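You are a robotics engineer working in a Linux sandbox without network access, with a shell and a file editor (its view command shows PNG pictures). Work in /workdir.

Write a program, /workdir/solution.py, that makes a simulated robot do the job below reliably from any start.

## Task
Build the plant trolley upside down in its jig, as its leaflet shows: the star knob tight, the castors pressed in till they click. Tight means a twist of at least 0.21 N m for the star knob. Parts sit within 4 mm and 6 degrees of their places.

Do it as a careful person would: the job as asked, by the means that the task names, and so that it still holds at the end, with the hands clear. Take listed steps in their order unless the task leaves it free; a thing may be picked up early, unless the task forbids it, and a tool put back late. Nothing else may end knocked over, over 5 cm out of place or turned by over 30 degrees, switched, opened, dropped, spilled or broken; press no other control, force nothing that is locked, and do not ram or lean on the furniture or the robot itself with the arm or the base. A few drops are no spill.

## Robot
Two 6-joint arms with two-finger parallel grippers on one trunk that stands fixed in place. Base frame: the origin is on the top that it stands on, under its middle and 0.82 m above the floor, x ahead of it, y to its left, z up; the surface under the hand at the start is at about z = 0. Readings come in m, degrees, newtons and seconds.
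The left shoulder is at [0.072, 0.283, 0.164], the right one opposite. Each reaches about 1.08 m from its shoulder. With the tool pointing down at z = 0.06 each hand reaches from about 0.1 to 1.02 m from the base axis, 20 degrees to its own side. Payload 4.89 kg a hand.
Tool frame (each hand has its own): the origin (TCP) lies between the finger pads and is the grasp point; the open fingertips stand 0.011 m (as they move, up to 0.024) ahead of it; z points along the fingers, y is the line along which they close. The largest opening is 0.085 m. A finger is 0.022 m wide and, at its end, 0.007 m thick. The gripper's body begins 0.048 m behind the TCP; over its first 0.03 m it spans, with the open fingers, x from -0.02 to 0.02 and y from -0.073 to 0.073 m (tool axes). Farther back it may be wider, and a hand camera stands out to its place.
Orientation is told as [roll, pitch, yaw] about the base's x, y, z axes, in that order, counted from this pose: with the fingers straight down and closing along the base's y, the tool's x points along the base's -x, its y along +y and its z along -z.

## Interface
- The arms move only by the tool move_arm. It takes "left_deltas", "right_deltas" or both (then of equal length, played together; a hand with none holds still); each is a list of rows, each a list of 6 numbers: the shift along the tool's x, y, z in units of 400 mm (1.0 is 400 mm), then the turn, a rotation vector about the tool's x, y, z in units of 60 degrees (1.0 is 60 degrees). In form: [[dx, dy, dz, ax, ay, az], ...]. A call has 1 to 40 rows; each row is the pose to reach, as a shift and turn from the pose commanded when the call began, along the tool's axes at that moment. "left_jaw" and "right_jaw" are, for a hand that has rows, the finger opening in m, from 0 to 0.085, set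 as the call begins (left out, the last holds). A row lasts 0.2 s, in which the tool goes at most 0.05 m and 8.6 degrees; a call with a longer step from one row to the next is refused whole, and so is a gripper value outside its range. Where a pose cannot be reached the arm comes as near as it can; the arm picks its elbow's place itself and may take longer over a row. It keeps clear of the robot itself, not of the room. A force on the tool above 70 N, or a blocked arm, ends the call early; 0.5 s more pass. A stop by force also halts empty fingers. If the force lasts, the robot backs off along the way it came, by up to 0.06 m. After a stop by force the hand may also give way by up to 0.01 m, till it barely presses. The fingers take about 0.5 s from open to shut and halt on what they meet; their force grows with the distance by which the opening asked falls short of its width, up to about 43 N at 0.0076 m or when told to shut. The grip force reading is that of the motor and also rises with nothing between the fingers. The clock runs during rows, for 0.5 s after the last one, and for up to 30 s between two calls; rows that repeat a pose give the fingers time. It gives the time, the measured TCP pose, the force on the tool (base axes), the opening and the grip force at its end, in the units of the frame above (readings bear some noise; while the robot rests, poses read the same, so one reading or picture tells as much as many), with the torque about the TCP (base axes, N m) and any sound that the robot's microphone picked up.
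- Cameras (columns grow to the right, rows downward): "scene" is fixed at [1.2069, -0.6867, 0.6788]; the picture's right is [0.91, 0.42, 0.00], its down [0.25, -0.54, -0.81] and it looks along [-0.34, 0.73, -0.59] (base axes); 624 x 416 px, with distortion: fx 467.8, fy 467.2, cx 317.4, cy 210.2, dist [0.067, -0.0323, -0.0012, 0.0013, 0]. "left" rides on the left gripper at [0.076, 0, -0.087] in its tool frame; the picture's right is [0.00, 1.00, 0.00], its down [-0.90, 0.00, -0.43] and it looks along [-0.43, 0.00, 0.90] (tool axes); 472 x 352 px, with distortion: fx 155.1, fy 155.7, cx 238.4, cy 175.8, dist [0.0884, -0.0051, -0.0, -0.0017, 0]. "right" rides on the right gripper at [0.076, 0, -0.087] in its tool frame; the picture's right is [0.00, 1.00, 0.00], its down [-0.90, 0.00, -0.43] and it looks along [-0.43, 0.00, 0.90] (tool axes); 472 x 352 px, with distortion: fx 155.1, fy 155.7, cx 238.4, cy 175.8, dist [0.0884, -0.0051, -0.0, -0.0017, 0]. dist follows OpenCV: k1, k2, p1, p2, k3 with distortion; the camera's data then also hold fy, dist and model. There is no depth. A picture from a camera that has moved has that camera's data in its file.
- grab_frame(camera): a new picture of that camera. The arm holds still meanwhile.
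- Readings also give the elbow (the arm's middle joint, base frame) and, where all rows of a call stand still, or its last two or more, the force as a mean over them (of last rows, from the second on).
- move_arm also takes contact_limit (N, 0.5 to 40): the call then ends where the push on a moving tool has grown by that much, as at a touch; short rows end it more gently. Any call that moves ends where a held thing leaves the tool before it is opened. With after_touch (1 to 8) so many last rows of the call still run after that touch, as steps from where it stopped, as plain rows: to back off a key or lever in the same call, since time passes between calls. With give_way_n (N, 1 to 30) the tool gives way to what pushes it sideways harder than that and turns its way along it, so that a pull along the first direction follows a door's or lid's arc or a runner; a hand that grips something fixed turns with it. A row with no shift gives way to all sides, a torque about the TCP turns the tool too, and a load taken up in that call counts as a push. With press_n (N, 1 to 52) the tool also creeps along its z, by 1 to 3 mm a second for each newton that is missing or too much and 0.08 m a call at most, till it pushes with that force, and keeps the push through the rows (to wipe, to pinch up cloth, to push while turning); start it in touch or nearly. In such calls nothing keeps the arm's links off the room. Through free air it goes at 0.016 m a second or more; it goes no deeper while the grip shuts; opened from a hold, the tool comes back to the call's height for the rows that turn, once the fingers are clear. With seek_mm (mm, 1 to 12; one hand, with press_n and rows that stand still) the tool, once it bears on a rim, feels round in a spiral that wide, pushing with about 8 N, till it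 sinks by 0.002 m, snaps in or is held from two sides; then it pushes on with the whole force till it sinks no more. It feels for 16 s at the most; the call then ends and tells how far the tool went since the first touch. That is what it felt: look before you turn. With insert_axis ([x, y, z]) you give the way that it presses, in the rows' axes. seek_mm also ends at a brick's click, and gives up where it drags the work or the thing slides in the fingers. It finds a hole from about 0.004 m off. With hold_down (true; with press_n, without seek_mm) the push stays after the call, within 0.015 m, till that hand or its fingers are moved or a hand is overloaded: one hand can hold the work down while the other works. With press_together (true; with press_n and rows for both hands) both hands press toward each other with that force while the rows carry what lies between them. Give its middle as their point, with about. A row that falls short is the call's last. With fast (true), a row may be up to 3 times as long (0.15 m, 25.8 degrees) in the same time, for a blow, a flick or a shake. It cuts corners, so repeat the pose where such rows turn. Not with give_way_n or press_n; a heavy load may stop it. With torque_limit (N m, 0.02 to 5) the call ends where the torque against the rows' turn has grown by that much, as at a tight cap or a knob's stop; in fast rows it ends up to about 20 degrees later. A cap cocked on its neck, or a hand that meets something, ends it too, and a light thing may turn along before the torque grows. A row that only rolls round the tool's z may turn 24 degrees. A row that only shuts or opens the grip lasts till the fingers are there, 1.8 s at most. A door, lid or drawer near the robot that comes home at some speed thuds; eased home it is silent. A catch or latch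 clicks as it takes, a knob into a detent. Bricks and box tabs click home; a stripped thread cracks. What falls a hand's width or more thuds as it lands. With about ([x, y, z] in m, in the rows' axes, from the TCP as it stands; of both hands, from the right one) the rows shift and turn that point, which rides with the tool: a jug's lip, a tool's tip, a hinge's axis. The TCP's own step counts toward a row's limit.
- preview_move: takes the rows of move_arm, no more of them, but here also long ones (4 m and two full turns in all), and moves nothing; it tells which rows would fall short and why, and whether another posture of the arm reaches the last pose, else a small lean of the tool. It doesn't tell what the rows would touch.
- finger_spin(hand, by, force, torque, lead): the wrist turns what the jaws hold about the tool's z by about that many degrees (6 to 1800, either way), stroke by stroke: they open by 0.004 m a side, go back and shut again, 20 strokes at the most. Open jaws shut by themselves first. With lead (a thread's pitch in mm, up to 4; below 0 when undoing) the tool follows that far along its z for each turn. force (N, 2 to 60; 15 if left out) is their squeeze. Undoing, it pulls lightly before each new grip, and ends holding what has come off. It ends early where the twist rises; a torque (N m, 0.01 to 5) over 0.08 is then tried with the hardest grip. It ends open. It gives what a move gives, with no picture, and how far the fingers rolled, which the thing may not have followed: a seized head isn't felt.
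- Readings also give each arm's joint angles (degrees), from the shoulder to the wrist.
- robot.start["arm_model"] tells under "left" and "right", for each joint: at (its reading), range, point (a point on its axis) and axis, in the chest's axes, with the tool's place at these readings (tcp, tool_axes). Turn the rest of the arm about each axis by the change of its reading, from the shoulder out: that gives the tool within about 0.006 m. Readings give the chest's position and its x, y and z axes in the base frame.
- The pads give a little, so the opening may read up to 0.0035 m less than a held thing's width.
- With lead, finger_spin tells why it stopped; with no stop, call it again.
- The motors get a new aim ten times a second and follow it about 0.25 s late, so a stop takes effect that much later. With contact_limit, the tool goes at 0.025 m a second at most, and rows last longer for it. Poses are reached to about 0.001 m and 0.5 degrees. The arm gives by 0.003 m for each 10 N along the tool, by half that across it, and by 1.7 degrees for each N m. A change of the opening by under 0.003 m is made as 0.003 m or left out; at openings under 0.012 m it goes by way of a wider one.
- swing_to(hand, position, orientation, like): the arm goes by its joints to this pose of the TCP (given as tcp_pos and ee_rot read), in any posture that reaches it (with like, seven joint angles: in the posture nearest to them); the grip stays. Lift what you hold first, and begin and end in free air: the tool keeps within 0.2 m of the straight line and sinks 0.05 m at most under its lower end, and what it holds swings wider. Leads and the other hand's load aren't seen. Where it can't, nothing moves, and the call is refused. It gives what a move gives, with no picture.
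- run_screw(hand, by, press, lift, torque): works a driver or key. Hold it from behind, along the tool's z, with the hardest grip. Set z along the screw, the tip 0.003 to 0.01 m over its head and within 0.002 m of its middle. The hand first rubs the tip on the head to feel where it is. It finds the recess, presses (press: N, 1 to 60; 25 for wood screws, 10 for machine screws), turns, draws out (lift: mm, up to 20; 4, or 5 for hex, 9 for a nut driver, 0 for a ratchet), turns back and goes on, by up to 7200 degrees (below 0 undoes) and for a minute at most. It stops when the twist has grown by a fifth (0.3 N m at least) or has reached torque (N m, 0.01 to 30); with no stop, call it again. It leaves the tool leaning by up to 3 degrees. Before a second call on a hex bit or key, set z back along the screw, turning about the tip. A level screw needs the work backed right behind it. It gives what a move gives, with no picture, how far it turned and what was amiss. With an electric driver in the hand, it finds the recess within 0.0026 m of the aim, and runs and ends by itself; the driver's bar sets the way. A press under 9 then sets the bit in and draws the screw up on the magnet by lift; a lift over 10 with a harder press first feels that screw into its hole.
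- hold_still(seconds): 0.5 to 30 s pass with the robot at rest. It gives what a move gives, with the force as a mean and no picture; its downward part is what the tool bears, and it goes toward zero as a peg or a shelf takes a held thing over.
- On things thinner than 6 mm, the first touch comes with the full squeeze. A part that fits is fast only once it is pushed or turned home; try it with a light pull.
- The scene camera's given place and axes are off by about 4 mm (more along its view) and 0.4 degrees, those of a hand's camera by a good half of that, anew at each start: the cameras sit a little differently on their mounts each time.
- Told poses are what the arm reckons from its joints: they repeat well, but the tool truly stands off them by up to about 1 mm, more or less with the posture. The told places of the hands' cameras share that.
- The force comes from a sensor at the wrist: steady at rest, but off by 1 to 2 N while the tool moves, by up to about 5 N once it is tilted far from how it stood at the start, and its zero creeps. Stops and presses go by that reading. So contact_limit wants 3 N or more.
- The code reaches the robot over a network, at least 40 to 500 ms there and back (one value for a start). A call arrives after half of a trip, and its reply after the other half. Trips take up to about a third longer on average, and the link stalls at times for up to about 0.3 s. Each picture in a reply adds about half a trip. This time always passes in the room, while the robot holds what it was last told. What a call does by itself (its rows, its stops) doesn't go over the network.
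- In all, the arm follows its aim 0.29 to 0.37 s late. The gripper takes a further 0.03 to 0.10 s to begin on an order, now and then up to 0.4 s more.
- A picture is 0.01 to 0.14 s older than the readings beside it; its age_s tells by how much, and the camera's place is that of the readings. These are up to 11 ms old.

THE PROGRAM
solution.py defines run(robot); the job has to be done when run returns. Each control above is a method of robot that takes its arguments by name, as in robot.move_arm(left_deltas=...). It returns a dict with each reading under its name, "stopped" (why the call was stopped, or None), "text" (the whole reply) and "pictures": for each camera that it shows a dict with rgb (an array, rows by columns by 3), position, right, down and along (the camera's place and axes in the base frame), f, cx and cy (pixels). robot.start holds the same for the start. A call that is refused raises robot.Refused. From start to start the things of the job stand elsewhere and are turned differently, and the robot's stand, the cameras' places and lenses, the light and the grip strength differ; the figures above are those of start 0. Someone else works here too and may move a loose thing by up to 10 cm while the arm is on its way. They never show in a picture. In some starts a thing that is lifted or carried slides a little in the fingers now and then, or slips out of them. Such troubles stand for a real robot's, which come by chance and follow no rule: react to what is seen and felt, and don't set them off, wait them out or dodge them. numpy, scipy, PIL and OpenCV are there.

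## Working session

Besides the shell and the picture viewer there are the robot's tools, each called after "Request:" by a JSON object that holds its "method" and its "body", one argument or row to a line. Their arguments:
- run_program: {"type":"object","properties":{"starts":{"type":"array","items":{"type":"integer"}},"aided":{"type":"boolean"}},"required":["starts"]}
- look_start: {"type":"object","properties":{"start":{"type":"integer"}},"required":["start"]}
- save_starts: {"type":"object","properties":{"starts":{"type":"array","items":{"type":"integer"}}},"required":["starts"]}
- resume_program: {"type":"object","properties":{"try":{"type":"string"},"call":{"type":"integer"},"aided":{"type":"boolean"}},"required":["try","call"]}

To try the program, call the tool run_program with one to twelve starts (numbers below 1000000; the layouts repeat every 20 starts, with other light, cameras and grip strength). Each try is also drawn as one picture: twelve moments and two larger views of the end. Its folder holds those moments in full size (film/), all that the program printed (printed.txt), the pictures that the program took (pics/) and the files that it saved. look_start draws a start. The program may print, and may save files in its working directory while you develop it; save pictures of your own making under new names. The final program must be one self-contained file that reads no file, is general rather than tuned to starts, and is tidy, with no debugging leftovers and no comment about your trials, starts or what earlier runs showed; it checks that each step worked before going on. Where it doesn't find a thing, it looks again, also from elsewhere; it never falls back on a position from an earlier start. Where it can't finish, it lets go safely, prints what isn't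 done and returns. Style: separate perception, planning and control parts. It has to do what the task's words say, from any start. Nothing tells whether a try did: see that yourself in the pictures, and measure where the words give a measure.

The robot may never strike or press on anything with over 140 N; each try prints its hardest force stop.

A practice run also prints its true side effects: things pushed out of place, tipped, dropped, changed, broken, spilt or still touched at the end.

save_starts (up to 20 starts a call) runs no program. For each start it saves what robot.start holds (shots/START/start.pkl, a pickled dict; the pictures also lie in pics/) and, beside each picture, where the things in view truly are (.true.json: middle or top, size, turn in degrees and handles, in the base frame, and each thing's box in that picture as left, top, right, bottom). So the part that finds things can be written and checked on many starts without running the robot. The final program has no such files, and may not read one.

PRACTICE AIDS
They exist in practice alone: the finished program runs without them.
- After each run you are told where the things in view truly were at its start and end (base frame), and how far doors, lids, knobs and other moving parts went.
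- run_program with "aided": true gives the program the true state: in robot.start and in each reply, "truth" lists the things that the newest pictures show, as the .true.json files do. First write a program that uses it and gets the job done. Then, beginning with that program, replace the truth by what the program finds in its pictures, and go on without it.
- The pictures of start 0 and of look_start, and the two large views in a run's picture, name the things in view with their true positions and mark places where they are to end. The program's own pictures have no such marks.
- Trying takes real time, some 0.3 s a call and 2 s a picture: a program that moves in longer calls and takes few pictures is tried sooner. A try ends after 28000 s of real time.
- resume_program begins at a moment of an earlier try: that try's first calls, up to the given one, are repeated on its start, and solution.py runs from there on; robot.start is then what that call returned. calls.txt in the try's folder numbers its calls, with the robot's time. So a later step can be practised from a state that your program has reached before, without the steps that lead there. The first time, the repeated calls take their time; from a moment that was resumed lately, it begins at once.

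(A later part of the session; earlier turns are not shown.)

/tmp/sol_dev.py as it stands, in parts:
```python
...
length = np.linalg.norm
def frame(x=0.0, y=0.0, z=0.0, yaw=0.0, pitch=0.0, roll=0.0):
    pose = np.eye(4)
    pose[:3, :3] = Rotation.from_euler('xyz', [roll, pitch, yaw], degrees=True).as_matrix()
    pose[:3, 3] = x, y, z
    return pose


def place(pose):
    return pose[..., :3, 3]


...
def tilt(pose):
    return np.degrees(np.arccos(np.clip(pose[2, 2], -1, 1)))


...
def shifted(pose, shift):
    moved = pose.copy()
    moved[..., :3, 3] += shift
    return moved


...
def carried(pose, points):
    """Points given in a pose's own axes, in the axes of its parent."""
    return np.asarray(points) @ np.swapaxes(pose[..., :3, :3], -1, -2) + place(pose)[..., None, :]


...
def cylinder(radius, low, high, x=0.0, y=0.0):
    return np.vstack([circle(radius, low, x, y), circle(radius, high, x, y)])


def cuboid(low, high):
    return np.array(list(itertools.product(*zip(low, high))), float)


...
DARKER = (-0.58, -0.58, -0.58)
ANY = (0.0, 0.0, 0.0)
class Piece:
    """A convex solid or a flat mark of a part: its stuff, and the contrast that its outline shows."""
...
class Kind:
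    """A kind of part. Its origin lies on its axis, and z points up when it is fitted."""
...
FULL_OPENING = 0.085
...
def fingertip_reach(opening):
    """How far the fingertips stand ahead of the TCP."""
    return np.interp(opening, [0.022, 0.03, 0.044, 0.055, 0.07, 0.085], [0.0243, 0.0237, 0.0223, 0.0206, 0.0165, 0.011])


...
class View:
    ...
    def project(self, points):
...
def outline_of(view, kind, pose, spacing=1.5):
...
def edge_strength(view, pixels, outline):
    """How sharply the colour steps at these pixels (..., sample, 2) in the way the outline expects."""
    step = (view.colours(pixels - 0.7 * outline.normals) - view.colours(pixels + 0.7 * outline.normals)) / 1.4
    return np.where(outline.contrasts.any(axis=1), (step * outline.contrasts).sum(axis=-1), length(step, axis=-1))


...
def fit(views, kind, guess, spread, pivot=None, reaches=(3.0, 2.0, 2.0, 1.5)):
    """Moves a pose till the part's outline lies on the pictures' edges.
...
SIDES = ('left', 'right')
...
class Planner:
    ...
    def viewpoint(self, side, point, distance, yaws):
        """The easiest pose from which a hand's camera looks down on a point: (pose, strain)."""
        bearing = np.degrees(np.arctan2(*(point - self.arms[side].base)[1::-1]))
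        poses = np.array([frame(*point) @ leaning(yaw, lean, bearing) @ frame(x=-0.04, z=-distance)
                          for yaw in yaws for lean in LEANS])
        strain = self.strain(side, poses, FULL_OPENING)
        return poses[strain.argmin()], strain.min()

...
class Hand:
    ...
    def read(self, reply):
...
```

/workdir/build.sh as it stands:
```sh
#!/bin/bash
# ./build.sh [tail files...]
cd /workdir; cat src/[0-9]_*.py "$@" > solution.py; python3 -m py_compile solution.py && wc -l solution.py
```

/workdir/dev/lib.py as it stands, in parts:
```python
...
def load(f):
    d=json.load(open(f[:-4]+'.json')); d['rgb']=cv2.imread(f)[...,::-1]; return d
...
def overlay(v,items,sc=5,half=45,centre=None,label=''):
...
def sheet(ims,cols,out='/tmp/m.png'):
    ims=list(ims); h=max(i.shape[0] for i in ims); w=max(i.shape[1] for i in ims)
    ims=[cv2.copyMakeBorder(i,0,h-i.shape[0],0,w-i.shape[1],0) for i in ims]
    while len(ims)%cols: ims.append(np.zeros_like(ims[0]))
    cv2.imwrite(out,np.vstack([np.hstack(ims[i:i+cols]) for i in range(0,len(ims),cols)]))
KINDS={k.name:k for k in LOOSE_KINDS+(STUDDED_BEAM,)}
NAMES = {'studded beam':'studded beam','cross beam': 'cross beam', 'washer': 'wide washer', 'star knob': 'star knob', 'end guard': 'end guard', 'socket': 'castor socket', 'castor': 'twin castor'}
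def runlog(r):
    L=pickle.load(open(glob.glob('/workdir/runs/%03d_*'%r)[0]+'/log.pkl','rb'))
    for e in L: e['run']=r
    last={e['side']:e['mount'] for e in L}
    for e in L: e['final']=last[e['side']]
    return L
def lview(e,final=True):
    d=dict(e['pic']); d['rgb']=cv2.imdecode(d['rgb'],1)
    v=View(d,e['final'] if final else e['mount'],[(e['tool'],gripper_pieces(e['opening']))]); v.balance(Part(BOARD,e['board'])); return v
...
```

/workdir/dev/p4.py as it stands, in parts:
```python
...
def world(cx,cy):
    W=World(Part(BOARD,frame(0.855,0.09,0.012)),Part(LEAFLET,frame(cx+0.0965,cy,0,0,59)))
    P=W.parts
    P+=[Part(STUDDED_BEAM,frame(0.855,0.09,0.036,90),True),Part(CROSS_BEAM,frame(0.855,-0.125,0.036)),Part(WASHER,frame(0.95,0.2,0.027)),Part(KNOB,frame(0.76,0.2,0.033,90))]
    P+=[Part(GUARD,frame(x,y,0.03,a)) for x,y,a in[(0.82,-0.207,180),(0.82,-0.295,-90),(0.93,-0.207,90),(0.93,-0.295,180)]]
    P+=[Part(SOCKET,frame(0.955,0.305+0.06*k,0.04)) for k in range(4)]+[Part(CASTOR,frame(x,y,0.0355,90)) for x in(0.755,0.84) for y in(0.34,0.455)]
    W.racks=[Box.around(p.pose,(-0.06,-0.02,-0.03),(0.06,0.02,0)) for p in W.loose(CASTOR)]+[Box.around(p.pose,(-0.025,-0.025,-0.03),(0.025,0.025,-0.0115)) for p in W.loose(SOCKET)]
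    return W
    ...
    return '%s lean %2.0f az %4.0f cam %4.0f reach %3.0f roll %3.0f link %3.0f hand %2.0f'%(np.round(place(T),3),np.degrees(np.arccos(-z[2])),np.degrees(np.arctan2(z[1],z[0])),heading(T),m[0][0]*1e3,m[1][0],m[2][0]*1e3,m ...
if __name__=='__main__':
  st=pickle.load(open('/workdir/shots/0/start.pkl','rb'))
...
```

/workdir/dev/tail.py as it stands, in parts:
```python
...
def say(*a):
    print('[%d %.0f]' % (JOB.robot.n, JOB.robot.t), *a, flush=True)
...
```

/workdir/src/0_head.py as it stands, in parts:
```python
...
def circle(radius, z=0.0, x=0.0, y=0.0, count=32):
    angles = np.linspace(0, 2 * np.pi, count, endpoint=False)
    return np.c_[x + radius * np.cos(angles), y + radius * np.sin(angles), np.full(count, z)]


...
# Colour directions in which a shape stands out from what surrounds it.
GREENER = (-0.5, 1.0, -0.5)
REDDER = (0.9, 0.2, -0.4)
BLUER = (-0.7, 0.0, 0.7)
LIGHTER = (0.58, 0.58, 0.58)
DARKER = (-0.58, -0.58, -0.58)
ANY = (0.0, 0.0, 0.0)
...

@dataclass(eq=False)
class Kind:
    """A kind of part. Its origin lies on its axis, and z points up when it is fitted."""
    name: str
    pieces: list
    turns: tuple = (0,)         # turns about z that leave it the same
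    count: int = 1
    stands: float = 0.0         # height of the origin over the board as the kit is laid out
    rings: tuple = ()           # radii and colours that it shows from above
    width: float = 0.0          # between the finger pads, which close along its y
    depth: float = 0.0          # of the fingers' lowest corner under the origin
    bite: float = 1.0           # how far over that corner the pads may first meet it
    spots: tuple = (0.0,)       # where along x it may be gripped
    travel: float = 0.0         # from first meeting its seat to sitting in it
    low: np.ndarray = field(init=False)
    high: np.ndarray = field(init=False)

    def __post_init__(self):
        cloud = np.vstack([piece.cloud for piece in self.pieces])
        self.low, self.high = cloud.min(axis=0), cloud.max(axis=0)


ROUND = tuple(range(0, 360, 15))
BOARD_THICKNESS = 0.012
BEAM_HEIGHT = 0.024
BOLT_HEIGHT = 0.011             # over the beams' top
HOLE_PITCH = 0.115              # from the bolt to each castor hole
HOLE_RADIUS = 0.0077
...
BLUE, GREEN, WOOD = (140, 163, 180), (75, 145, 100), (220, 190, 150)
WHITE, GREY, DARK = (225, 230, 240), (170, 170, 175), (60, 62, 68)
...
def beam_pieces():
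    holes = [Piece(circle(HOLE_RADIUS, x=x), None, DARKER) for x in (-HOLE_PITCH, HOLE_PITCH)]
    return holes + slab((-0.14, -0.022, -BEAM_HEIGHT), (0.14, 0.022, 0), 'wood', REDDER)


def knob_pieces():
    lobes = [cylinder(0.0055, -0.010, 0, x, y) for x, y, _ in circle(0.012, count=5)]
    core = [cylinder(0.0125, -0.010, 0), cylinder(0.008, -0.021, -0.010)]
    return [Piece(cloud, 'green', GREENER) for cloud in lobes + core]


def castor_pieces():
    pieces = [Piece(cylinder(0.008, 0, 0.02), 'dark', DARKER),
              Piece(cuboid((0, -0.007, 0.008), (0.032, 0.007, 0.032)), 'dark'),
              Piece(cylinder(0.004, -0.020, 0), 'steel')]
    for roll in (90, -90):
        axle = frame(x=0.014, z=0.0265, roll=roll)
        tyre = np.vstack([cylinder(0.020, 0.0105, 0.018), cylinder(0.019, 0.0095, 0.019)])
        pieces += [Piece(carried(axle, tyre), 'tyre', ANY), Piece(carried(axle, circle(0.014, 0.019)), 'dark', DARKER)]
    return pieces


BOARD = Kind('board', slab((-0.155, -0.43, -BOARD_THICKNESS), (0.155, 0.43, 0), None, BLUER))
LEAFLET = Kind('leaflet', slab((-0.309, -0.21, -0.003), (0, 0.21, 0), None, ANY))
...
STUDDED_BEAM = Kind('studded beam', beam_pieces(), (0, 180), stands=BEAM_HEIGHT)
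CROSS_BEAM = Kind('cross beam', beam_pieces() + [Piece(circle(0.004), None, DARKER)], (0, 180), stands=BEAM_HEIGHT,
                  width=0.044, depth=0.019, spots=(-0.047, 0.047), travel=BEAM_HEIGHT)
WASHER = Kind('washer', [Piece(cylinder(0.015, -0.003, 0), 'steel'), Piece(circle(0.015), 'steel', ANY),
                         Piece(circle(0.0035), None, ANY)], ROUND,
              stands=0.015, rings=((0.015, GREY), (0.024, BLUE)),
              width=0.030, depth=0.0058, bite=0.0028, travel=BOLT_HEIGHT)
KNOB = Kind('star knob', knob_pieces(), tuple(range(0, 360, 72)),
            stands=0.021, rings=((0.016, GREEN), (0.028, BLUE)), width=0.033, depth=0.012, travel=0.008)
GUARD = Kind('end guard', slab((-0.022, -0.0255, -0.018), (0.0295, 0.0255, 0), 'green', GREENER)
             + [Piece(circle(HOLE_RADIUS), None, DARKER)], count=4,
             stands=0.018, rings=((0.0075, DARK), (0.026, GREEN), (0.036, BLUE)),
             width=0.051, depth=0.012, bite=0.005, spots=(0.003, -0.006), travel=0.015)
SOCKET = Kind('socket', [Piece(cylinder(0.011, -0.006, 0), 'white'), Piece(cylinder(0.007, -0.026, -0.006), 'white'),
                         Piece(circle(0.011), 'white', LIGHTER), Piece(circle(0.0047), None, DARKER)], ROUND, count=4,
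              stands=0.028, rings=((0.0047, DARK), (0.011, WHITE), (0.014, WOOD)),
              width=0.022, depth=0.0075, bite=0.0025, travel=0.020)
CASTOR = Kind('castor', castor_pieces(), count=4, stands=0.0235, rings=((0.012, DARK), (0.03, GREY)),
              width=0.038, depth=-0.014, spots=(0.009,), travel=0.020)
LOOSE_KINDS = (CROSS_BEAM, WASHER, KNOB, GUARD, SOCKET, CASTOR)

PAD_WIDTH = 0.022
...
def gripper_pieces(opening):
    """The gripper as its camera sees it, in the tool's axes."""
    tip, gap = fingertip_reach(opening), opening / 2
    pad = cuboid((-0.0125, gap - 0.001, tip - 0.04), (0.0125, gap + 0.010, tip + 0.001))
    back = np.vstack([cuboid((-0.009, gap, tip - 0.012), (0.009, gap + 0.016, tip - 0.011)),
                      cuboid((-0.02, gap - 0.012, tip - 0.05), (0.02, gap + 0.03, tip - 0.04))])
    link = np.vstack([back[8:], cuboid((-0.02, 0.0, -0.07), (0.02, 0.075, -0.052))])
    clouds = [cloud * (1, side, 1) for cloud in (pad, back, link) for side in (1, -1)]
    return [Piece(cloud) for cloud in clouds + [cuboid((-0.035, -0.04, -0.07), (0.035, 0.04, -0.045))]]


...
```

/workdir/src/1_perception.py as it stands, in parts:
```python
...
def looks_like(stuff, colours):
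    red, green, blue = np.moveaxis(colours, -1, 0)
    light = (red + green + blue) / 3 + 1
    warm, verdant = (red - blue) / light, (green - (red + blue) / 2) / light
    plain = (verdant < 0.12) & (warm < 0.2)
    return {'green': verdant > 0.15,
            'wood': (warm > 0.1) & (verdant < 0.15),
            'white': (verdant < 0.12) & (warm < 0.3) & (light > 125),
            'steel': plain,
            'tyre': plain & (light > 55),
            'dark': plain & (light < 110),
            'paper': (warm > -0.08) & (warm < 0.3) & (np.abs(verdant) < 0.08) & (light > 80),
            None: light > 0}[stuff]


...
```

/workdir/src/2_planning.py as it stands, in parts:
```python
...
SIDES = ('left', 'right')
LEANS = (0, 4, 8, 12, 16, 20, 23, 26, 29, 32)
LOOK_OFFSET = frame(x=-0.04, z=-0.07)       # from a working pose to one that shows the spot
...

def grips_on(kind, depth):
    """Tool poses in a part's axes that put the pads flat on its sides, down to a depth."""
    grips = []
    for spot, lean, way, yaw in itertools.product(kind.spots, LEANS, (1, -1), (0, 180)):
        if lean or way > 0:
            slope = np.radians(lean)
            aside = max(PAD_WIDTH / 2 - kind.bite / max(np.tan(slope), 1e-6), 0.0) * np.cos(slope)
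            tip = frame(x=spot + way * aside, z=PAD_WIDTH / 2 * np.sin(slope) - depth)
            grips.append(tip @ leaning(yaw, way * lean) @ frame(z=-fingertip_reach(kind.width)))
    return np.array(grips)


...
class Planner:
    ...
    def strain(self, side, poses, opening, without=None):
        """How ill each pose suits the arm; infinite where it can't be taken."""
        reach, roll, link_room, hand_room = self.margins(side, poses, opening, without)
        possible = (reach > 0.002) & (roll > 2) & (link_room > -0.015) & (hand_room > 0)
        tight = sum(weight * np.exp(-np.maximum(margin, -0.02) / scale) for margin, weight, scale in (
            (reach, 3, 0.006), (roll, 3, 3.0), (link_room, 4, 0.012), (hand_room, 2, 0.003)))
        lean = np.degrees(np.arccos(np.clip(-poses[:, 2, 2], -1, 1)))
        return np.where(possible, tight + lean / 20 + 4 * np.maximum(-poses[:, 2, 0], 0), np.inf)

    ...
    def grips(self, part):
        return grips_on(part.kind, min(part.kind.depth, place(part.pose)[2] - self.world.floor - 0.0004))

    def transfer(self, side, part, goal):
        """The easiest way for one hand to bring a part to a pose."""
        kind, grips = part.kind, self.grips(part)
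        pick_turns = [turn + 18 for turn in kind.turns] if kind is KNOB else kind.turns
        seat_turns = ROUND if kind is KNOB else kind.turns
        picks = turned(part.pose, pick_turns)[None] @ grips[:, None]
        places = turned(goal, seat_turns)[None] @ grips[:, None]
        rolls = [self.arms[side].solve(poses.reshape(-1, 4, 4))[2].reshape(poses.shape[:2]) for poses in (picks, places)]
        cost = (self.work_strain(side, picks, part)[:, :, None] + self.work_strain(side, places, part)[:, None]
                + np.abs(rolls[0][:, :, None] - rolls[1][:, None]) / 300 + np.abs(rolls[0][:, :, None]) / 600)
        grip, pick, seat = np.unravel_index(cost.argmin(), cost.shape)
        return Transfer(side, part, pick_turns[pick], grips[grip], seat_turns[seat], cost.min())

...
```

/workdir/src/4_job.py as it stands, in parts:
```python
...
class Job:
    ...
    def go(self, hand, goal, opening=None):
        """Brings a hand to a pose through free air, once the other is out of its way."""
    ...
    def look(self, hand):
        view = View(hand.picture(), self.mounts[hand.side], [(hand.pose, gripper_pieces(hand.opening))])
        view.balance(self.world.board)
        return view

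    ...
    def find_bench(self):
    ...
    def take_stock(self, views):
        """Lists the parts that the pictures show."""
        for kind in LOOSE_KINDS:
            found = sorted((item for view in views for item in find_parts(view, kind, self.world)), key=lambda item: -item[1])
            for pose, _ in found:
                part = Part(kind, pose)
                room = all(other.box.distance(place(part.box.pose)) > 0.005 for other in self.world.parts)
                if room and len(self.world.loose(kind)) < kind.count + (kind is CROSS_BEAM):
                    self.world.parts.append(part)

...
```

```bash
cd /workdir/dev && cat > q3.py <<'EOF'
from lib import *
from scipy.optimize import minimize
def grip_pieces(opening):
    tip, gap = fingertip_reach(opening), opening / 2
    pad = cuboid((-0.011, gap, tip - 0.0375), (0.011, gap + 0.007, tip))
    clouds = [cloud * (1, side, 1) for cloud in (pad,) for side in (1, -1)]
    return [Piece(c) for c in clouds]
names='ax az R yi yo ch bR bT hw hx hl hh'.split()
x0=np.array([15,26.5,20,9,19,1,9,24,6.5,31,10,30.])
def model(x):
    d=dict(zip(names,x/1000))
    pieces=[Piece(cylinder(d['bR'],0,d['bT']),'dark',DARKER),
            Piece(cuboid((0,-d['hw'],d['hl']),(d['hx'],d['hw'],d['hh'])),'dark',DARKER),
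            Piece(cylinder(0.004,-0.020,0),'steel')]
    for roll in (90,-90):
        axle=frame(x=d['ax'],z=d['az'],roll=roll)
        tyre=np.vstack([cylinder(d['R'],d['yi']+d['ch'],d['yo']-d['ch']),cylinder(d['R']-d['ch'],d['yi'],d['yo'])])
        pieces+=[Piece(carried(axle,tyre),'tyre',ANY)]
    return Kind('castor',pieces)
if __name__=='__main__':
    L=runlog(12); obs=[]
    for e in L:
        if e['n']<236 and e['n']>24: continue
        v=lview(e); v.screens=[(e['tool'],grip_pieces(e['opening']))]
        for t in e['truth']:
            if t['name']=='twin castor':
                pose=frame(*t['centre'],yaw=t['yaw'],pitch=t['tilt'] if t['centre'][2]<0.05 else 0)@frame(x=-0.013,z=-0.0135)
                c=carried(pose,[(0.013,0,0.02)]); px=v.project(c)[0]
                dist=length(c[0]-place(v.pose))
                if dist<0.24 and 90<px[0]<380 and 30<px[1]<230 and (e['n']>236 or e['n']<18) : obs.append([v,shifted(pose,(0.0005,-0.0018,-0.0005)),e['n']])
    print(len(obs))
    x=x0.copy()
    for it in range(3):
        k=model(x)
        for o in obs: o[1],m=fit([o[0]],k,o[1],(0.003,0.003,0.0003,0.3,1,2)); o[3:]=[m]
        print(np.round([o[3] for o in obs],2))
        def cost(x):
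            k=model(x); s=0
            for v,p,_,m in obs:
                if m<0.4: continue
                o=outline_of(v,k,p); st=edge_strength(v,v.project(carried(p,o.points)),o)
                s+=np.tanh(st/25).mean()
            return -s+0.002*np.sum((x-x0)**2)
        for i in range(len(x)):
            ds=np.arange(-2,2.1,0.5)*(2 if names[i] in('bT','hl','hh') else 0.5 if it else 1)
            if names[i]=='ch': ds=ds[x[i]+ds>0.2]
            cs=[cost(x+np.eye(len(x))[i]*d) for d in ds]; x[i]+=ds[np.argmin(cs)]
        print(dict(zip(names,x.round(2).tolist())),min(cs),flush=True)
    k=model(x)
    obs.sort(key=lambda o:length(place(o[1])-place(o[0].pose)))
    sheet([overlay(o[0],[(k,o[1])],4,50,label='%d %.2f'%(o[2],o[3])) for o in obs[:12]],4)
EOF
time python3 q3.py
```

```text
18
[0.55 0.55 0.65 0.63 0.63 0.42 0.63 0.61 0.63 0.68 0.69 0.54 0.55 0.59 0.62 0.39 0.63 0.31]
{'ax': 15.0, 'az': 26.5, 'R': 20.0, 'yi': 9.5, 'yo': 18.5, 'ch': 1.0, 'bR': 9.0, 'bT': 24.0, 'hw': 8.5, 'hx': 29.5, 'hl': 14.0, 'hh': 31.0} -9.964509095313586
[0.76 0.82 0.72 0.64 0.74 0.61 0.64 0.75 0.72 0.89 0.73 0.61 0.48 0.8  0.62 0.48 0.82 0.43]
{'ax': 15.0, 'az': 26.25, 'R': 20.0, 'yi': 9.5, 'yo': 18.25, 'ch': 1.0, 'bR': 8.75, 'bT': 24.0, 'hw': 9.5, 'hx': 29.25, 'hl': 14.0, 'hh': 31.0} -11.232249454904744
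[0.89 0.81 0.81 0.84 0.79 0.81 0.71 0.78 0.7  0.77 0.71 0.66 0.74 0.88 0.77 0.5  0.78 0.44]
{'ax': 15.0, 'az': 26.25, 'R': 20.0, 'yi': 9.0, 'yo': 18.25, 'ch': 1.5, 'bR': 8.75, 'bT': 24.0, 'hw': 10.25, 'hx': 29.75, 'hl': 14.0, 'hh': 30.0} -11.86867310207906
real	0m18.978s
user	0m17.072s
sys	0m0.157s
```

View /tmp/m.png

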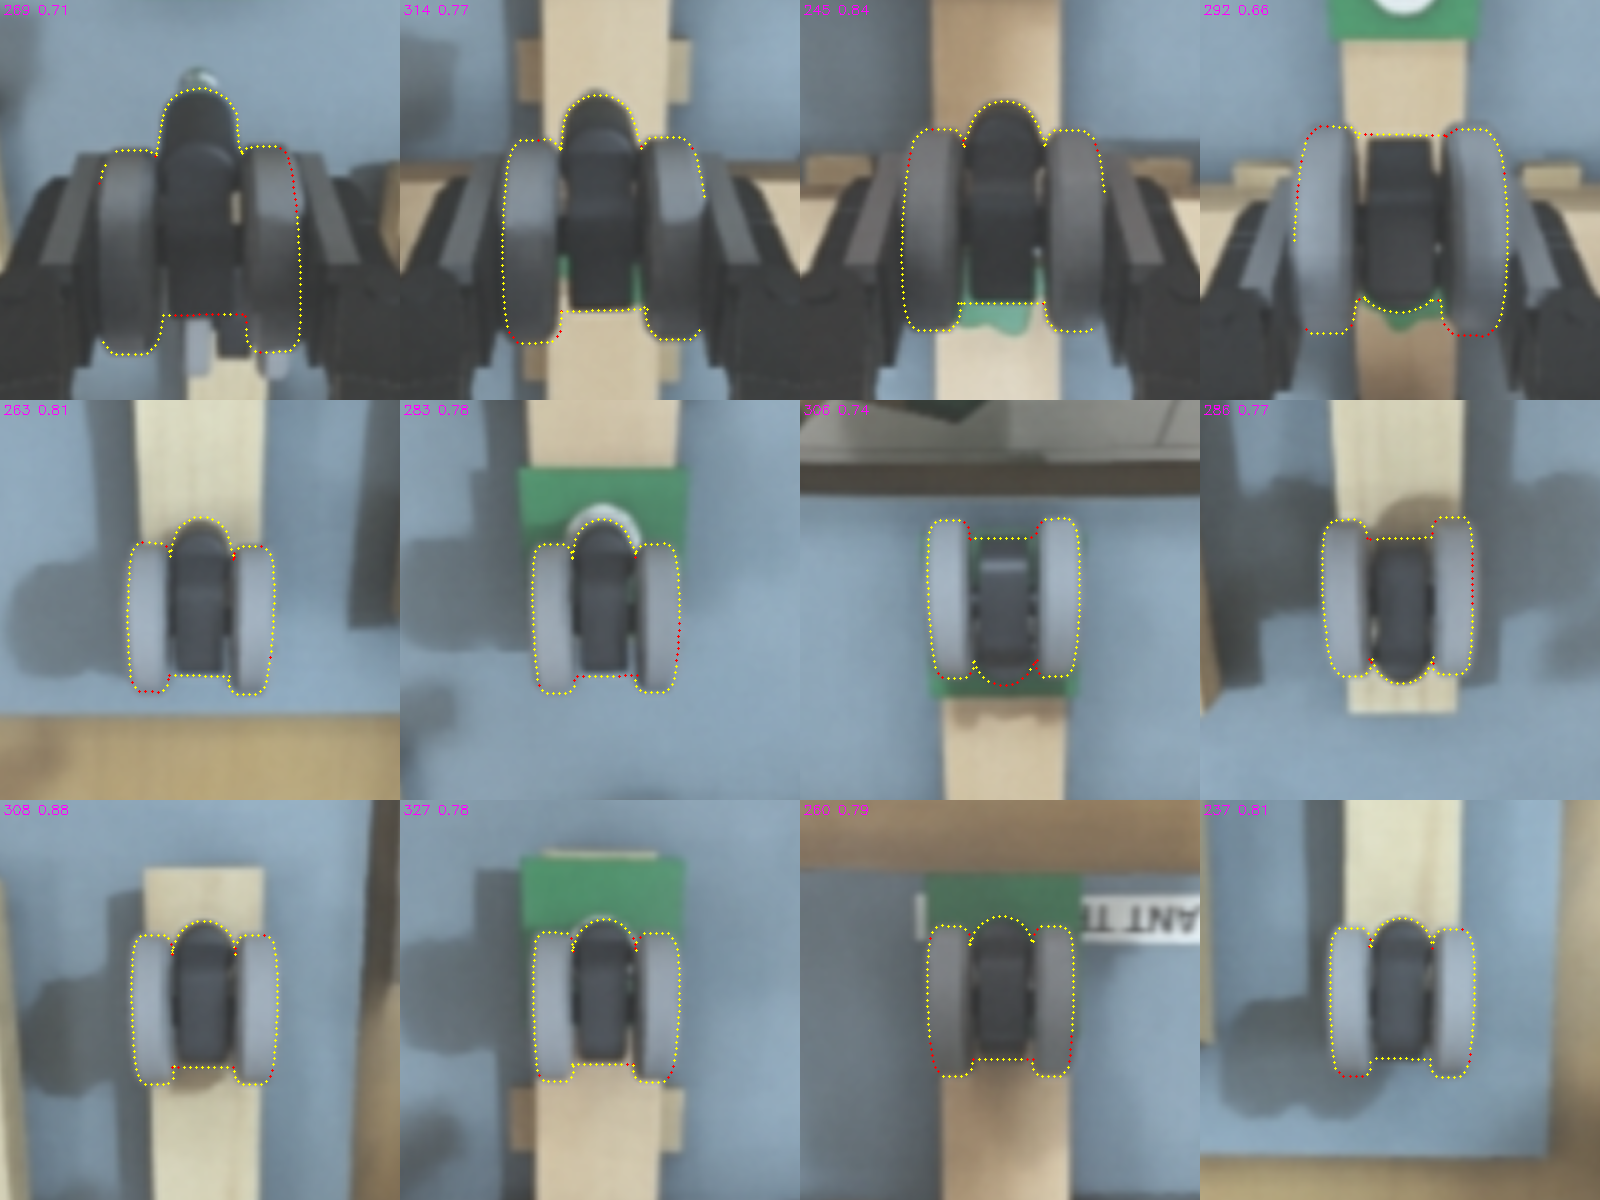

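```bash
cd /workdir/dev && cat > q4.py <<'EOF'
from lib import *
def gp(opening):
    tip, gap = fingertip_reach(opening), opening / 2
    pad = cuboid((-0.011, gap + 0.001, tip - 0.037), (0.011, gap + 0.008, tip))
    root = cuboid((-0.014, gap, tip - 0.048), (0.014, gap + 0.026, tip - 0.038))
    back = np.vstack([cuboid((-0.007, gap + 0.005, tip - 0.012), (0.007, gap + 0.014, tip - 0.011)), root])
    link = np.vstack([root, cuboid((-0.02, 0.005, -0.07), (0.02, 0.07, -0.06))])
    clouds = [cloud * (1, side, 1) for cloud in (pad, back, link) for side in (1, -1)]
    return [Piece(cloud) for cloud in clouds + [cuboid((-0.035, -0.04, -0.07), (0.035, 0.04, -0.05))]]
L=runlog(12); ims=[]
for e in L:
    if e['n'] in (4,50,98,182,245,237,66,163,228):
        v=lview(e); im=cv2.resize(np.clip(v.rgb*1.6,0,255).astype(np.uint8)[130:352,100:376,::-1],None,fx=2,fy=2,interpolation=cv2.INTER_CUBIC)
        for pc in gp(e['opening']):
            px=(v.project(carried(e['tool'],pc.cloud))-(100,130)+0.5)*2
            cv2.polylines(im,[cv2.convexHull(px.astype(np.int32))],True,(0,255,255),1)
        cv2.putText(im,'%d %.3f'%(e['n'],e['opening']),(3,14),0,0.5,(255,0,255)); ims.append(im)
sheet(ims,3)
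EOF
python3 q4.py
```

```text
(no output)
```

View /tmp/m.png

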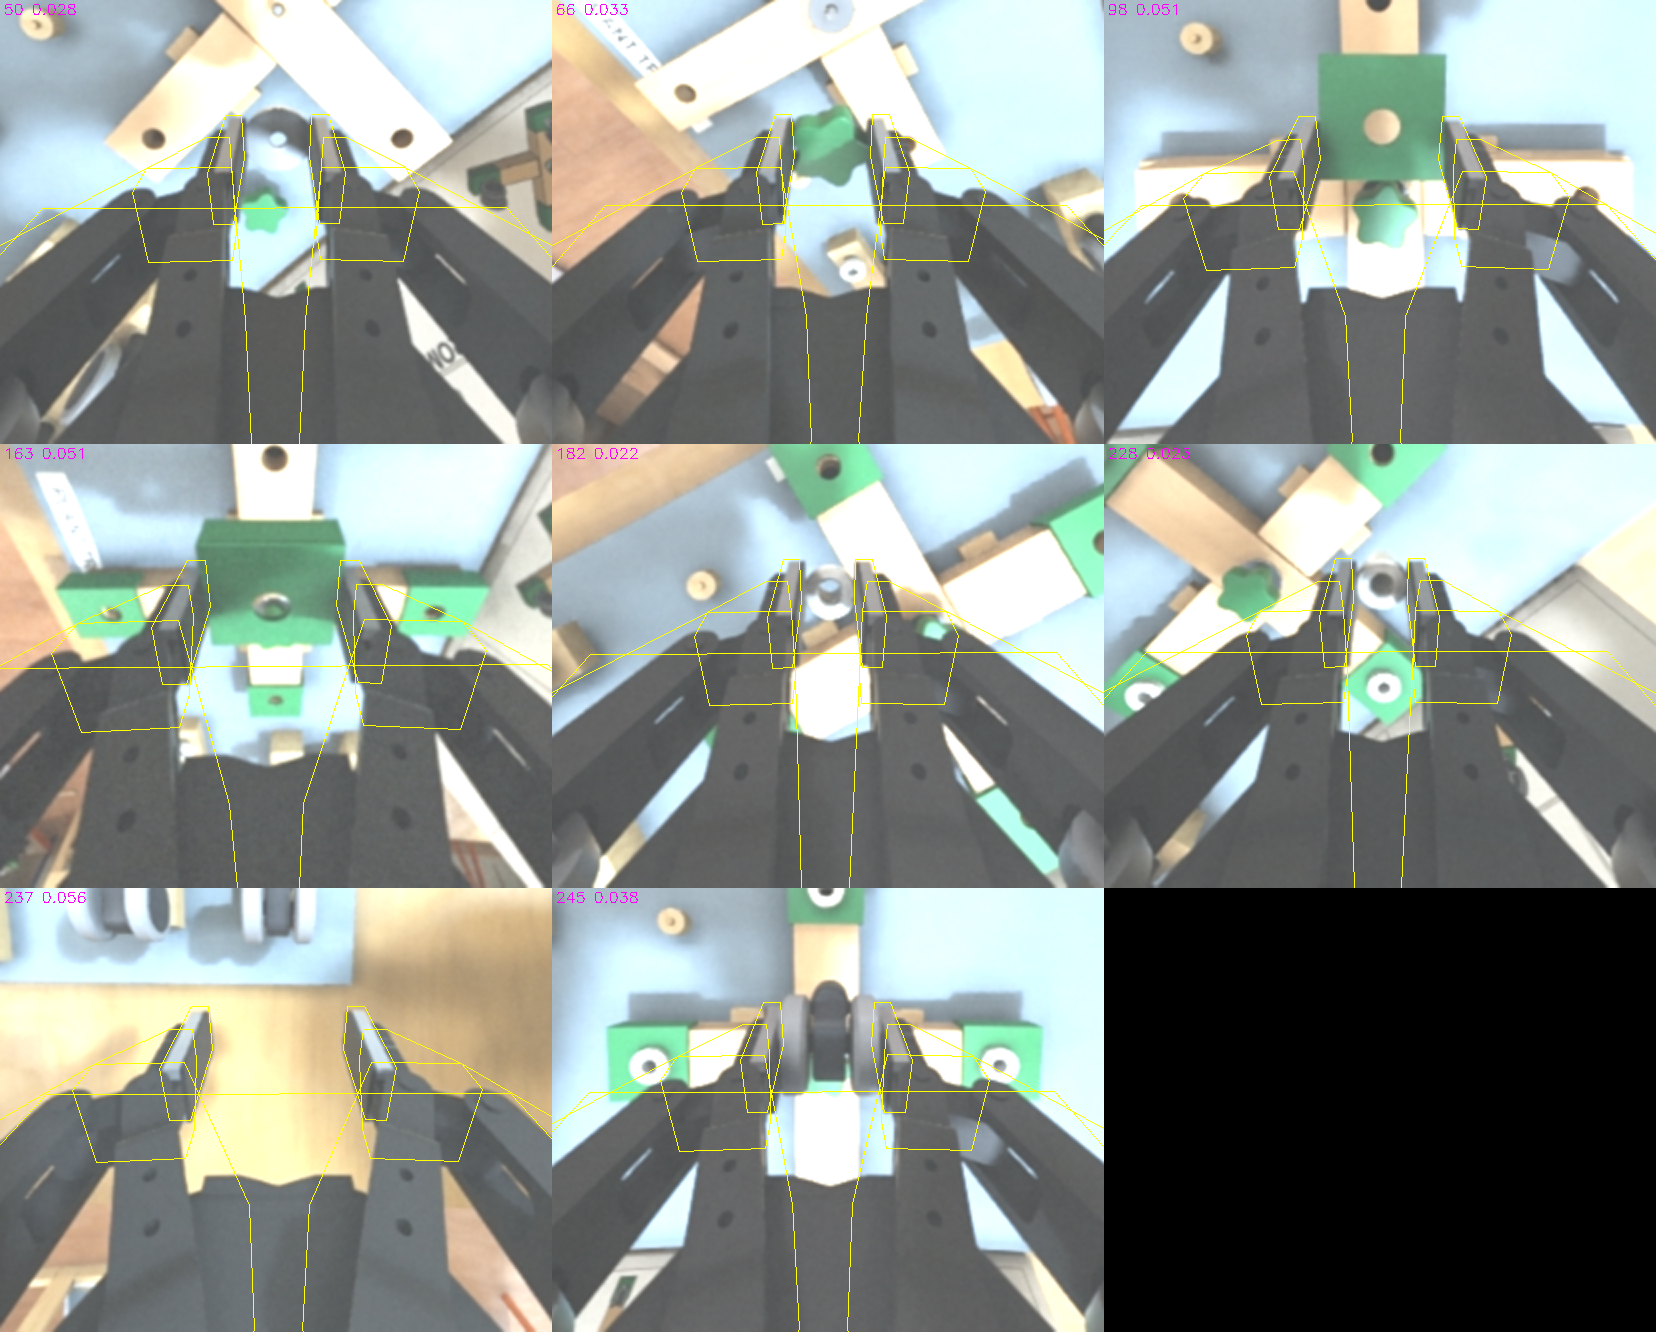

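```bash
cd /workdir && python3 - <<'EOF'
import re
def sub(f,a,b,n=1):
    s=open(f).read(); assert s.count(a)>=1,(f,a); open(f,'w').write(s.replace(a,b) if n==0 else s.replace(a,b,n))
H='src/0_head.py'
sub(H,"""GREENER = (-0.5, 1.0, -0.5)
""","""GREENER = (-0.5, 1.0, -0.5)
LESS_GREEN = (0.5, -1.0, 0.5)
""")
sub(H,"LIGHTER = (0.58, 0.58, 0.58)\n","")
sub(H,"""    depth: float = 0.0          # of the fingers' lowest corner under the origin
    bite: float = 1.0           # how far over that corner the pads may first meet it
    spots: tuple = (0.0,)       # where along x it may be gripped
""","""    grasps: tuple = ()          # where the fingers may end: along x, and their lowest corner's depth under the origin
    bite: float = 1.0           # how far over that corner the pads may first meet it
    droop: float = 0.0          # how far it leans as it is laid out
""")
sub(H,"""        self.low, self.high = cloud.min(axis=0), cloud.max(axis=0)
""","""        self.low, self.high = cloud.min(axis=0), cloud.max(axis=0)

    @property
    def overlap(self):
        \"\"\"How far the fingers reach down past its top.\"\"\"
        return self.high[2] + max(depth for _, depth in self.grasps)
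""")
sub(H,"""for x, y, _ in circle(0.012, count=5)]""","""for y, x, _ in circle(0.012, count=5)]""")
s=open(H).read()
a=s.index("def castor_pieces"); b=s.index("BOARD = Kind")
s=s[:a]+'''def castor_pieces():
    tyre = np.vstack([cylinder(0.020, 0.0105, 0.0168), cylinder(0.0185, 0.009, 0.0183)])
    tyres = [Piece(carried(frame(x=0.015, z=0.0263, roll=roll), tyre), 'tyre', ANY) for roll in (90, -90)]
    return tyres + [Piece(cylinder(0.0088, 0, 0.024), 'dark', DARKER),
                    Piece(cuboid((0, -0.01, 0.014), (0.0295, 0.01, 0.030)), 'dark', DARKER),
                    Piece(cylinder(0.004, -0.020, 0), 'steel')]


'''+s[b:]
a=s.index("CROSS_BEAM = Kind"); b=s.index("LOOSE_KINDS")
s=s[:a]+'''CROSS_BEAM = Kind('cross beam', beam_pieces() + [Piece(circle(0.004), None, DARKER)], (0, 180), stands=BEAM_HEIGHT,
                  width=0.044, grasps=((-0.047, 0.019), (0.047, 0.019)), travel=BEAM_HEIGHT)
WASHER = Kind('washer', [Piece(cylinder(0.015, -0.003, 0), 'steel'), Piece(circle(0.015), 'steel', ANY),
                         Piece(circle(0.0035), None, ANY)], ROUND,
              stands=0.015, rings=((0.015, GREY), (0.024, BLUE)),
              width=0.030, grasps=((0, 0.0058),), bite=0.0028, travel=BOLT_HEIGHT)
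KNOB = Kind('star knob', knob_pieces(), tuple(range(0, 360, 72)),
            stands=0.021, rings=((0.016, GREEN), (0.028, BLUE)), width=0.033, grasps=((0, 0.012),), travel=0.008)
GUARD = Kind('end guard', [Piece(cuboid((-0.022, -0.0255, -0.018), (0.0295, 0.0255, 0)), 'green'),
                           Piece(cuboid((-0.022, -0.0255, 0), (0.0295, 0.0255, 0)), 'green', GREENER),
                           Piece(circle(HOLE_RADIUS), None, LESS_GREEN)], count=4,
             stands=0.018, rings=((0.0075, DARK), (0.026, GREEN), (0.036, BLUE)),
             width=0.051, grasps=((0.003, 0.012), (-0.006, 0.011), (-0.011, 0.009)), bite=0.005, travel=0.015)
SOCKET = Kind('socket', [Piece(cylinder(0.011, -0.006, 0), 'white'), Piece(cylinder(0.007, -0.026, -0.006), 'white'),
                         Piece(circle(0.011), 'white', ANY), Piece(circle(0.0047), None, ANY)], ROUND, count=4,
              stands=0.028, rings=((0.0047, DARK), (0.011, WHITE), (0.014, WOOD)),
              width=0.022, grasps=((0, 0.0075),), bite=0.0025, travel=0.020)
CASTOR = Kind('castor', castor_pieces(), count=4, stands=0.0235, rings=((0.012, DARK), (0.03, GREY)),
              width=0.038, grasps=((0.009, -0.014),), droop=2.0, travel=0.020)
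'''+s[b:]
a=s.index("    pad = cuboid((-0.0125"); b=s.index("@dataclass(eq=False)\nclass Part")
s=s[:a]+'''    pad = cuboid((-0.011, gap + 0.001, tip - 0.037), (0.011, gap + 0.008, tip))
    root = cuboid((-0.014, gap, tip - 0.048), (0.014, gap + 0.026, tip - 0.038))
    back = np.vstack([root, cuboid((-0.007, gap + 0.005, tip - 0.012), (0.007, gap + 0.014, tip - 0.011))])
    link = np.vstack([root, cuboid((-0.02, 0.01, -0.07), (0.02, 0.07, -0.06))])
    clouds = [cloud * (1, side, 1) for cloud in (pad, back, link) for side in (1, -1)]
    return [Piece(cloud) for cloud in clouds + [cuboid((-0.022, -0.07, -0.09), (0.022, 0.07, -0.05))]]


'''+s[b:]
open(H,'w').write(s)
P='src/1_perception.py'
sub(P,"(warm < 0.3) & (light > 125)","(warm < 0.3) & (light > 80)")
sub(P,"'tyre': plain & (light > 55)","'tyre': plain & (light > 45)")
G='src/2_planning.py'
sub(G,"LEANS = (0, 4, 8, 12, 16, 20, 23, 26, 29, 32)","LEANS = (0, 4, 8, 12, 16, 20, 23, 25, 27, 30, 33)")
sub(G,'''def grips_on(kind, depth):
    """Tool poses in a part's axes that put the pads flat on its sides, down to a depth."""
    grips = []
    for spot, lean, way, yaw in itertools.product(kind.spots, LEANS, (1, -1), (0, 180)):''','''def grips_on(kind, deepest):
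    """Tool poses in a part's axes that put the pads flat on its sides, down to a depth at most."""
    grips = []
    for (spot, depth), lean, way, yaw in itertools.product(kind.grasps, LEANS, (1, -1), (0, 180)):''')
sub(G,"tip = frame(x=spot + way * aside, z=PAD_WIDTH / 2 * np.sin(slope) - depth)","tip = frame(spot + way * aside, (kind.low[1] + kind.high[1]) / 2,\n                        PAD_WIDTH / 2 * np.sin(slope) - min(depth, deepest))")
sub(G,"grips_on(part.kind, min(part.kind.depth, place(part.pose)[2] - self.world.floor - 0.0004))","grips_on(part.kind, place(part.pose)[2] - self.world.floor - 0.0004)")
sub(G,"        pick_turns = [turn + 18 for turn in kind.turns] if kind is KNOB else kind.turns\n","        pick_turns = kind.turns\n")
sub(G,"(link_room, 4, 0.012)","(link_room, 10, 0.011)")
EOF
cat dev/p4.py dev/p5.py; python3 -c "
import pickle; s=pickle.load(open('/workdir/shots/19/start.pkl','rb')); print(s['arm_model']['left']['range'])"
```

```text
from lib import *
import time
def world(cx,cy):
    W=World(Part(BOARD,frame(0.855,0.09,0.012)),Part(LEAFLET,frame(cx+0.0965,cy,0,0,59)))
    P=W.parts
    P+=[Part(STUDDED_BEAM,frame(0.855,0.09,0.036,90),True),Part(CROSS_BEAM,frame(0.855,-0.125,0.036)),Part(WASHER,frame(0.95,0.2,0.027)),Part(KNOB,frame(0.76,0.2,0.033,90))]
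    P+=[Part(GUARD,frame(x,y,0.03,a)) for x,y,a in[(0.82,-0.207,180),(0.82,-0.295,-90),(0.93,-0.207,90),(0.93,-0.295,180)]]
    P+=[Part(SOCKET,frame(0.955,0.305+0.06*k,0.04)) for k in range(4)]+[Part(CASTOR,frame(x,y,0.0355,90)) for x in(0.755,0.84) for y in(0.34,0.455)]
    W.racks=[Box.around(p.pose,(-0.06,-0.02,-0.03),(0.06,0.02,0)) for p in W.loose(CASTOR)]+[Box.around(p.pose,(-0.025,-0.025,-0.03),(0.025,0.025,-0.0115)) for p in W.loose(SOCKET)]
    return W
def desc(pl,side,T,part):
    m=pl.margins(side,T[None],part.kind.width+0.018,part); z=T[:3,2]
    return '%s lean %2.0f az %4.0f cam %4.0f reach %3.0f roll %3.0f link %3.0f hand %2.0f'%(np.round(place(T),3),np.degrees(np.arccos(-z[2])),np.degrees(np.arctan2(z[1],z[0])),heading(T),m[0][0]*1e3,m[1][0],m[2][0]*1e3,m[3][0]*1e3)
if __name__=='__main__':
  st=pickle.load(open('/workdir/shots/0/start.pkl','rb'))
  for cx,cy in [(0.593,0.137),(0.58,0.046)][:int(sys.argv[1])]:
    W=world(cx,cy); pl=Planner(st,W); stud=W.parts[0]
    def inst(seat):
        t0=time.time(); parts=W.loose(seat.kind); t=pl.best_transfer(parts,seat.pose)
        if t is None:
            f,stop=pl.relay(parts,seat.pose); print('  relay',f.side,desc(pl,f.side,f.pick,f.part),'->',desc(pl,f.side,stop@frame(yaw=f.seat_turn)@f.grip,f.part)); f.part.pose=stop
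            t=pl.best_transfer([f.part],seat.pose)
        g=seat.pose@frame(yaw=t.seat_turn)
        print(seat.kind.name[:6],t.side[0],desc(pl,t.side,t.pick,t.part),'->',desc(pl,t.side,g@t.grip,t.part),'%.1f %.1fs'%(t.cost,time.time()-t0))
        t.part.pose=g; t.part.fitted=True; return t.part
    cross=inst(Seat(CROSS_BEAM,stud,frame(yaw=90))); cross.pose=stud.pose@frame(yaw=90)
    inst(Seat(WASHER,stud,frame(z=0.003))); inst(Seat(KNOB,stud,frame(z=0.024)))
    ends=[(cross,180),(stud,0),(cross,0),(stud,180)]
    gs=[inst(Seat(GUARD,b,frame(yaw=y)@frame(x=0.115,z=0.003))) for b,y in ends]
    ss=[inst(Seat(SOCKET,g,frame(z=0.006))) for g in gs]
    for s,(b,_) in zip(ss,ends): inst(Seat(CASTOR,s,frame(yaw=heading(b.pose)-heading(s.pose))))
from p4 import *
st=pickle.load(open('/workdir/shots/19/start.pkl','rb'))
W=world(0.593,0.137); W.leaflet.pose=frame(0.6895,0.1387,0,1,59); pl=Planner(st,W)
for depth,spot in ((0.012,0.003),(0.012,-0.006),(0.008,-0.012)):
  s=''
  for lean in range(16,50,3):
    sl=np.radians(lean); aside=max(0.011-0.005/np.tan(sl),0)*np.cos(sl)
    T=frame(0.97,0.09,0.039)@frame(x=spot+aside,z=0.011*np.sin(sl)-depth)@leaning(180,lean)@frame(z=-0.021)
    _,_,_,sp=pl.arms['left'].solve(T[None]); d=W.leaflet.box.distance(sp[0,:,:3])-sp[0,:,3]
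    s+=' %d:%.0f(%d)'%(lean,d.min()*1000,d.argmin())
  print(depth,spot,s)
L=runlog(12)
ims=[]
for e in L[:3]:
    v=lview(e); ims.append(overlay(v,[(LEAFLET,L[-1]['leaflet']),(BOARD,L[-1]['board'])],1,240,centre=np.array([236,176])))
v=View(st['pictures']['scene']); ims.append(overlay(v,[(LEAFLET,L[0]['leaflet']),(BOARD,L[0]['board'])],2,120,centre=np.array([400,190])))
sheet(ims,4)
[[-170.0, 170.0], [-95.0, 112.0], [0.0, 0.0], [2.0, 164.0], [-66.0, 273.0], [-170.0, 170.0], [-175.0, 175.0]]
```

```bash
cd /workdir && cat > dev/tail_survey.py <<'EOF'
def _build(self):
    self.find_bench()
    for yaw in (90, -90):
        for along in ((-0.3, -0.1, 0.1, 0.3) if yaw > 0 else (0.3, 0.1, -0.1, -0.3)):
            point = carried(self.world.board.pose, [(-0.02, along, 0.0)])[0]
            options = {side: self.planner.viewpoint(side, point, 0.18, [yaw]) for side in SIDES}
            side = min(SIDES, key=lambda name: options[name][1])
            self.go(self.hands[side], options[side][0], FULL_OPENING)
            self.look(self.hands[side]); say(side, along, yaw, round(options[side][1], 2), round(180 - tilt(options[side][0])))
Job.build = _build
EOF
sed -i 's/for pose, _ in found:/for pose, _ in found:/' src/4_job.py; ./build.sh dev/tail.py dev/tail_survey.py; cd dev; python3 p4.py 1
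```

```text
1381 solution.py
cross  r [ 0.806 -0.125  0.04 ] lean  4 az    0 cam   -0 reach 124 roll   7 link 120 hand 12 -> [0.806 0.09  0.04 ] lean  4 az   -0 cam   -0 reach  21 roll  21 link  64 hand 15 1.6 0.1s
washer l [0.947 0.202 0.046] lean  8 az  -30 cam  -30 reach  30 roll  20 link  29 hand 40 -> [0.853 0.092 0.058] lean  8 az  -45 cam  -45 reach  82 roll  28 link  56 hand -0 3.0 0.2s
star k l [0.761 0.199 0.044] lean  0 az    0 cam -126 reach 175 roll 114 link  53 hand 32 -> [0.856 0.089 0.071] lean  0 az    0 cam -120 reach  43 roll 101 link  55 hand 14 0.3 0.1s
  relay right [ 0.831 -0.207  0.042] lean  0 az    0 cam  180 reach 110 roll 169 link 191 hand 19 -> [ 0.758 -0.007  0.042] lean  0 az    0 cam -135 reach  99 roll 151 link  84 hand 34
end gu l [ 0.764 -0.001  0.045] lean 23 az -135 cam -135 reach  59 roll 116 link  47 hand 25 -> [0.951 0.09  0.054] lean 23 az   -0 cam   -0 reach  47 roll   8 link  13 hand 13 7.8 2.2s
  relay right [ 0.82  -0.284  0.042] lean  0 az    0 cam  -90 reach 138 roll  85 link 232 hand 31 -> [0.75  0.021 0.042] lean  0 az    0 cam  -90 reach  91 roll 108 link  78 hand 27
end gu l [0.75  0.021 0.042] lean  0 az    0 cam   90 reach 113 roll 105 link  49 hand 27 -> [0.855 0.194 0.051] lean  0 az    0 cam  -90 reach  82 roll  78 link  64 hand 13 0.8 5.3s
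end gu r [ 0.93  -0.213  0.04 ] lean  0 az    0 cam   90 reach  16 roll  80 link 146 hand 46 -> [0.746 0.09  0.049] lean  0 az    0 cam  180 reach  54 roll 147 link  66 hand 12 1.2 0.1s
end gu r [ 0.924 -0.295  0.041] lean  8 az   -0 cam  180 reach  72 roll 174 link 212 hand 50 -> [ 0.855 -0.031  0.05 ] lean  8 az   90 cam  -90 reach  39 roll 100 link 149 hand 13 3.5 0.1s
socket l [0.95  0.426 0.059] lean 25 az  -15 cam  -15 reach 117 roll  20 link 131 hand  7 -> [0.966 0.093 0.064] lean 25 az  -30 cam  -30 reach  45 roll  13 link  16 hand  1 6.8 0.5s
socket l [0.954 0.366 0.058] lean  4 az  -30 cam  -30 reach  29 roll  31 link  56 hand  6 -> [0.854 0.206 0.063] lean  4 az  -45 cam  -45 reach 100 roll  35 link  73 hand  0 1.6 0.6s
socket l [0.953 0.485 0.058] lean  4 az  -15 cam  -15 reach  29 roll  23 link  53 hand  6 -> [0.739 0.091 0.063] lean  4 az  -45 cam  -45 reach 169 roll  25 link  55 hand  0 1.6 0.5s
socket l [0.952 0.307 0.058] lean  8 az  -30 cam  -30 reach  41 roll  27 link  76 hand  6 -> [ 0.853 -0.023  0.063] lean  8 az  -45 cam  -45 reach  33 roll  20 link  30 hand  1 2.7 0.2s
castor l [0.755 0.472 0.075] lean 20 az  -90 cam  -90 reach 194 roll 108 link 175 hand 11 -> [0.953 0.09  0.084] lean 20 az   -0 cam   -0 reach  30 roll   8 link  23 hand 24 5.6 0.2s
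castor l [0.84  0.464 0.072] lean  0 az    0 cam  -90 reach 123 roll  98 link 176 hand 20 -> [0.855 0.214 0.082] lean  0 az    0 cam  -90 reach  81 roll  80 link  83 hand 22 0.2 0.1s
castor l [0.84  0.349 0.072] lean  0 az    0 cam   90 reach 121 roll  80 link 122 hand 10 -> [0.731 0.09  0.082] lean  0 az    0 cam  180 reach 154 roll 159 link  74 hand 22 0.6 0.1s
castor l [0.755 0.354 0.074] lean 12 az  -90 cam  -90 reach 208 roll  95 link  99 hand 20 -> [ 0.855 -0.011  0.084] lean 12 az  -90 cam  -90 reach  23 roll  68 link  37 hand 24 2.6 0.0s
```

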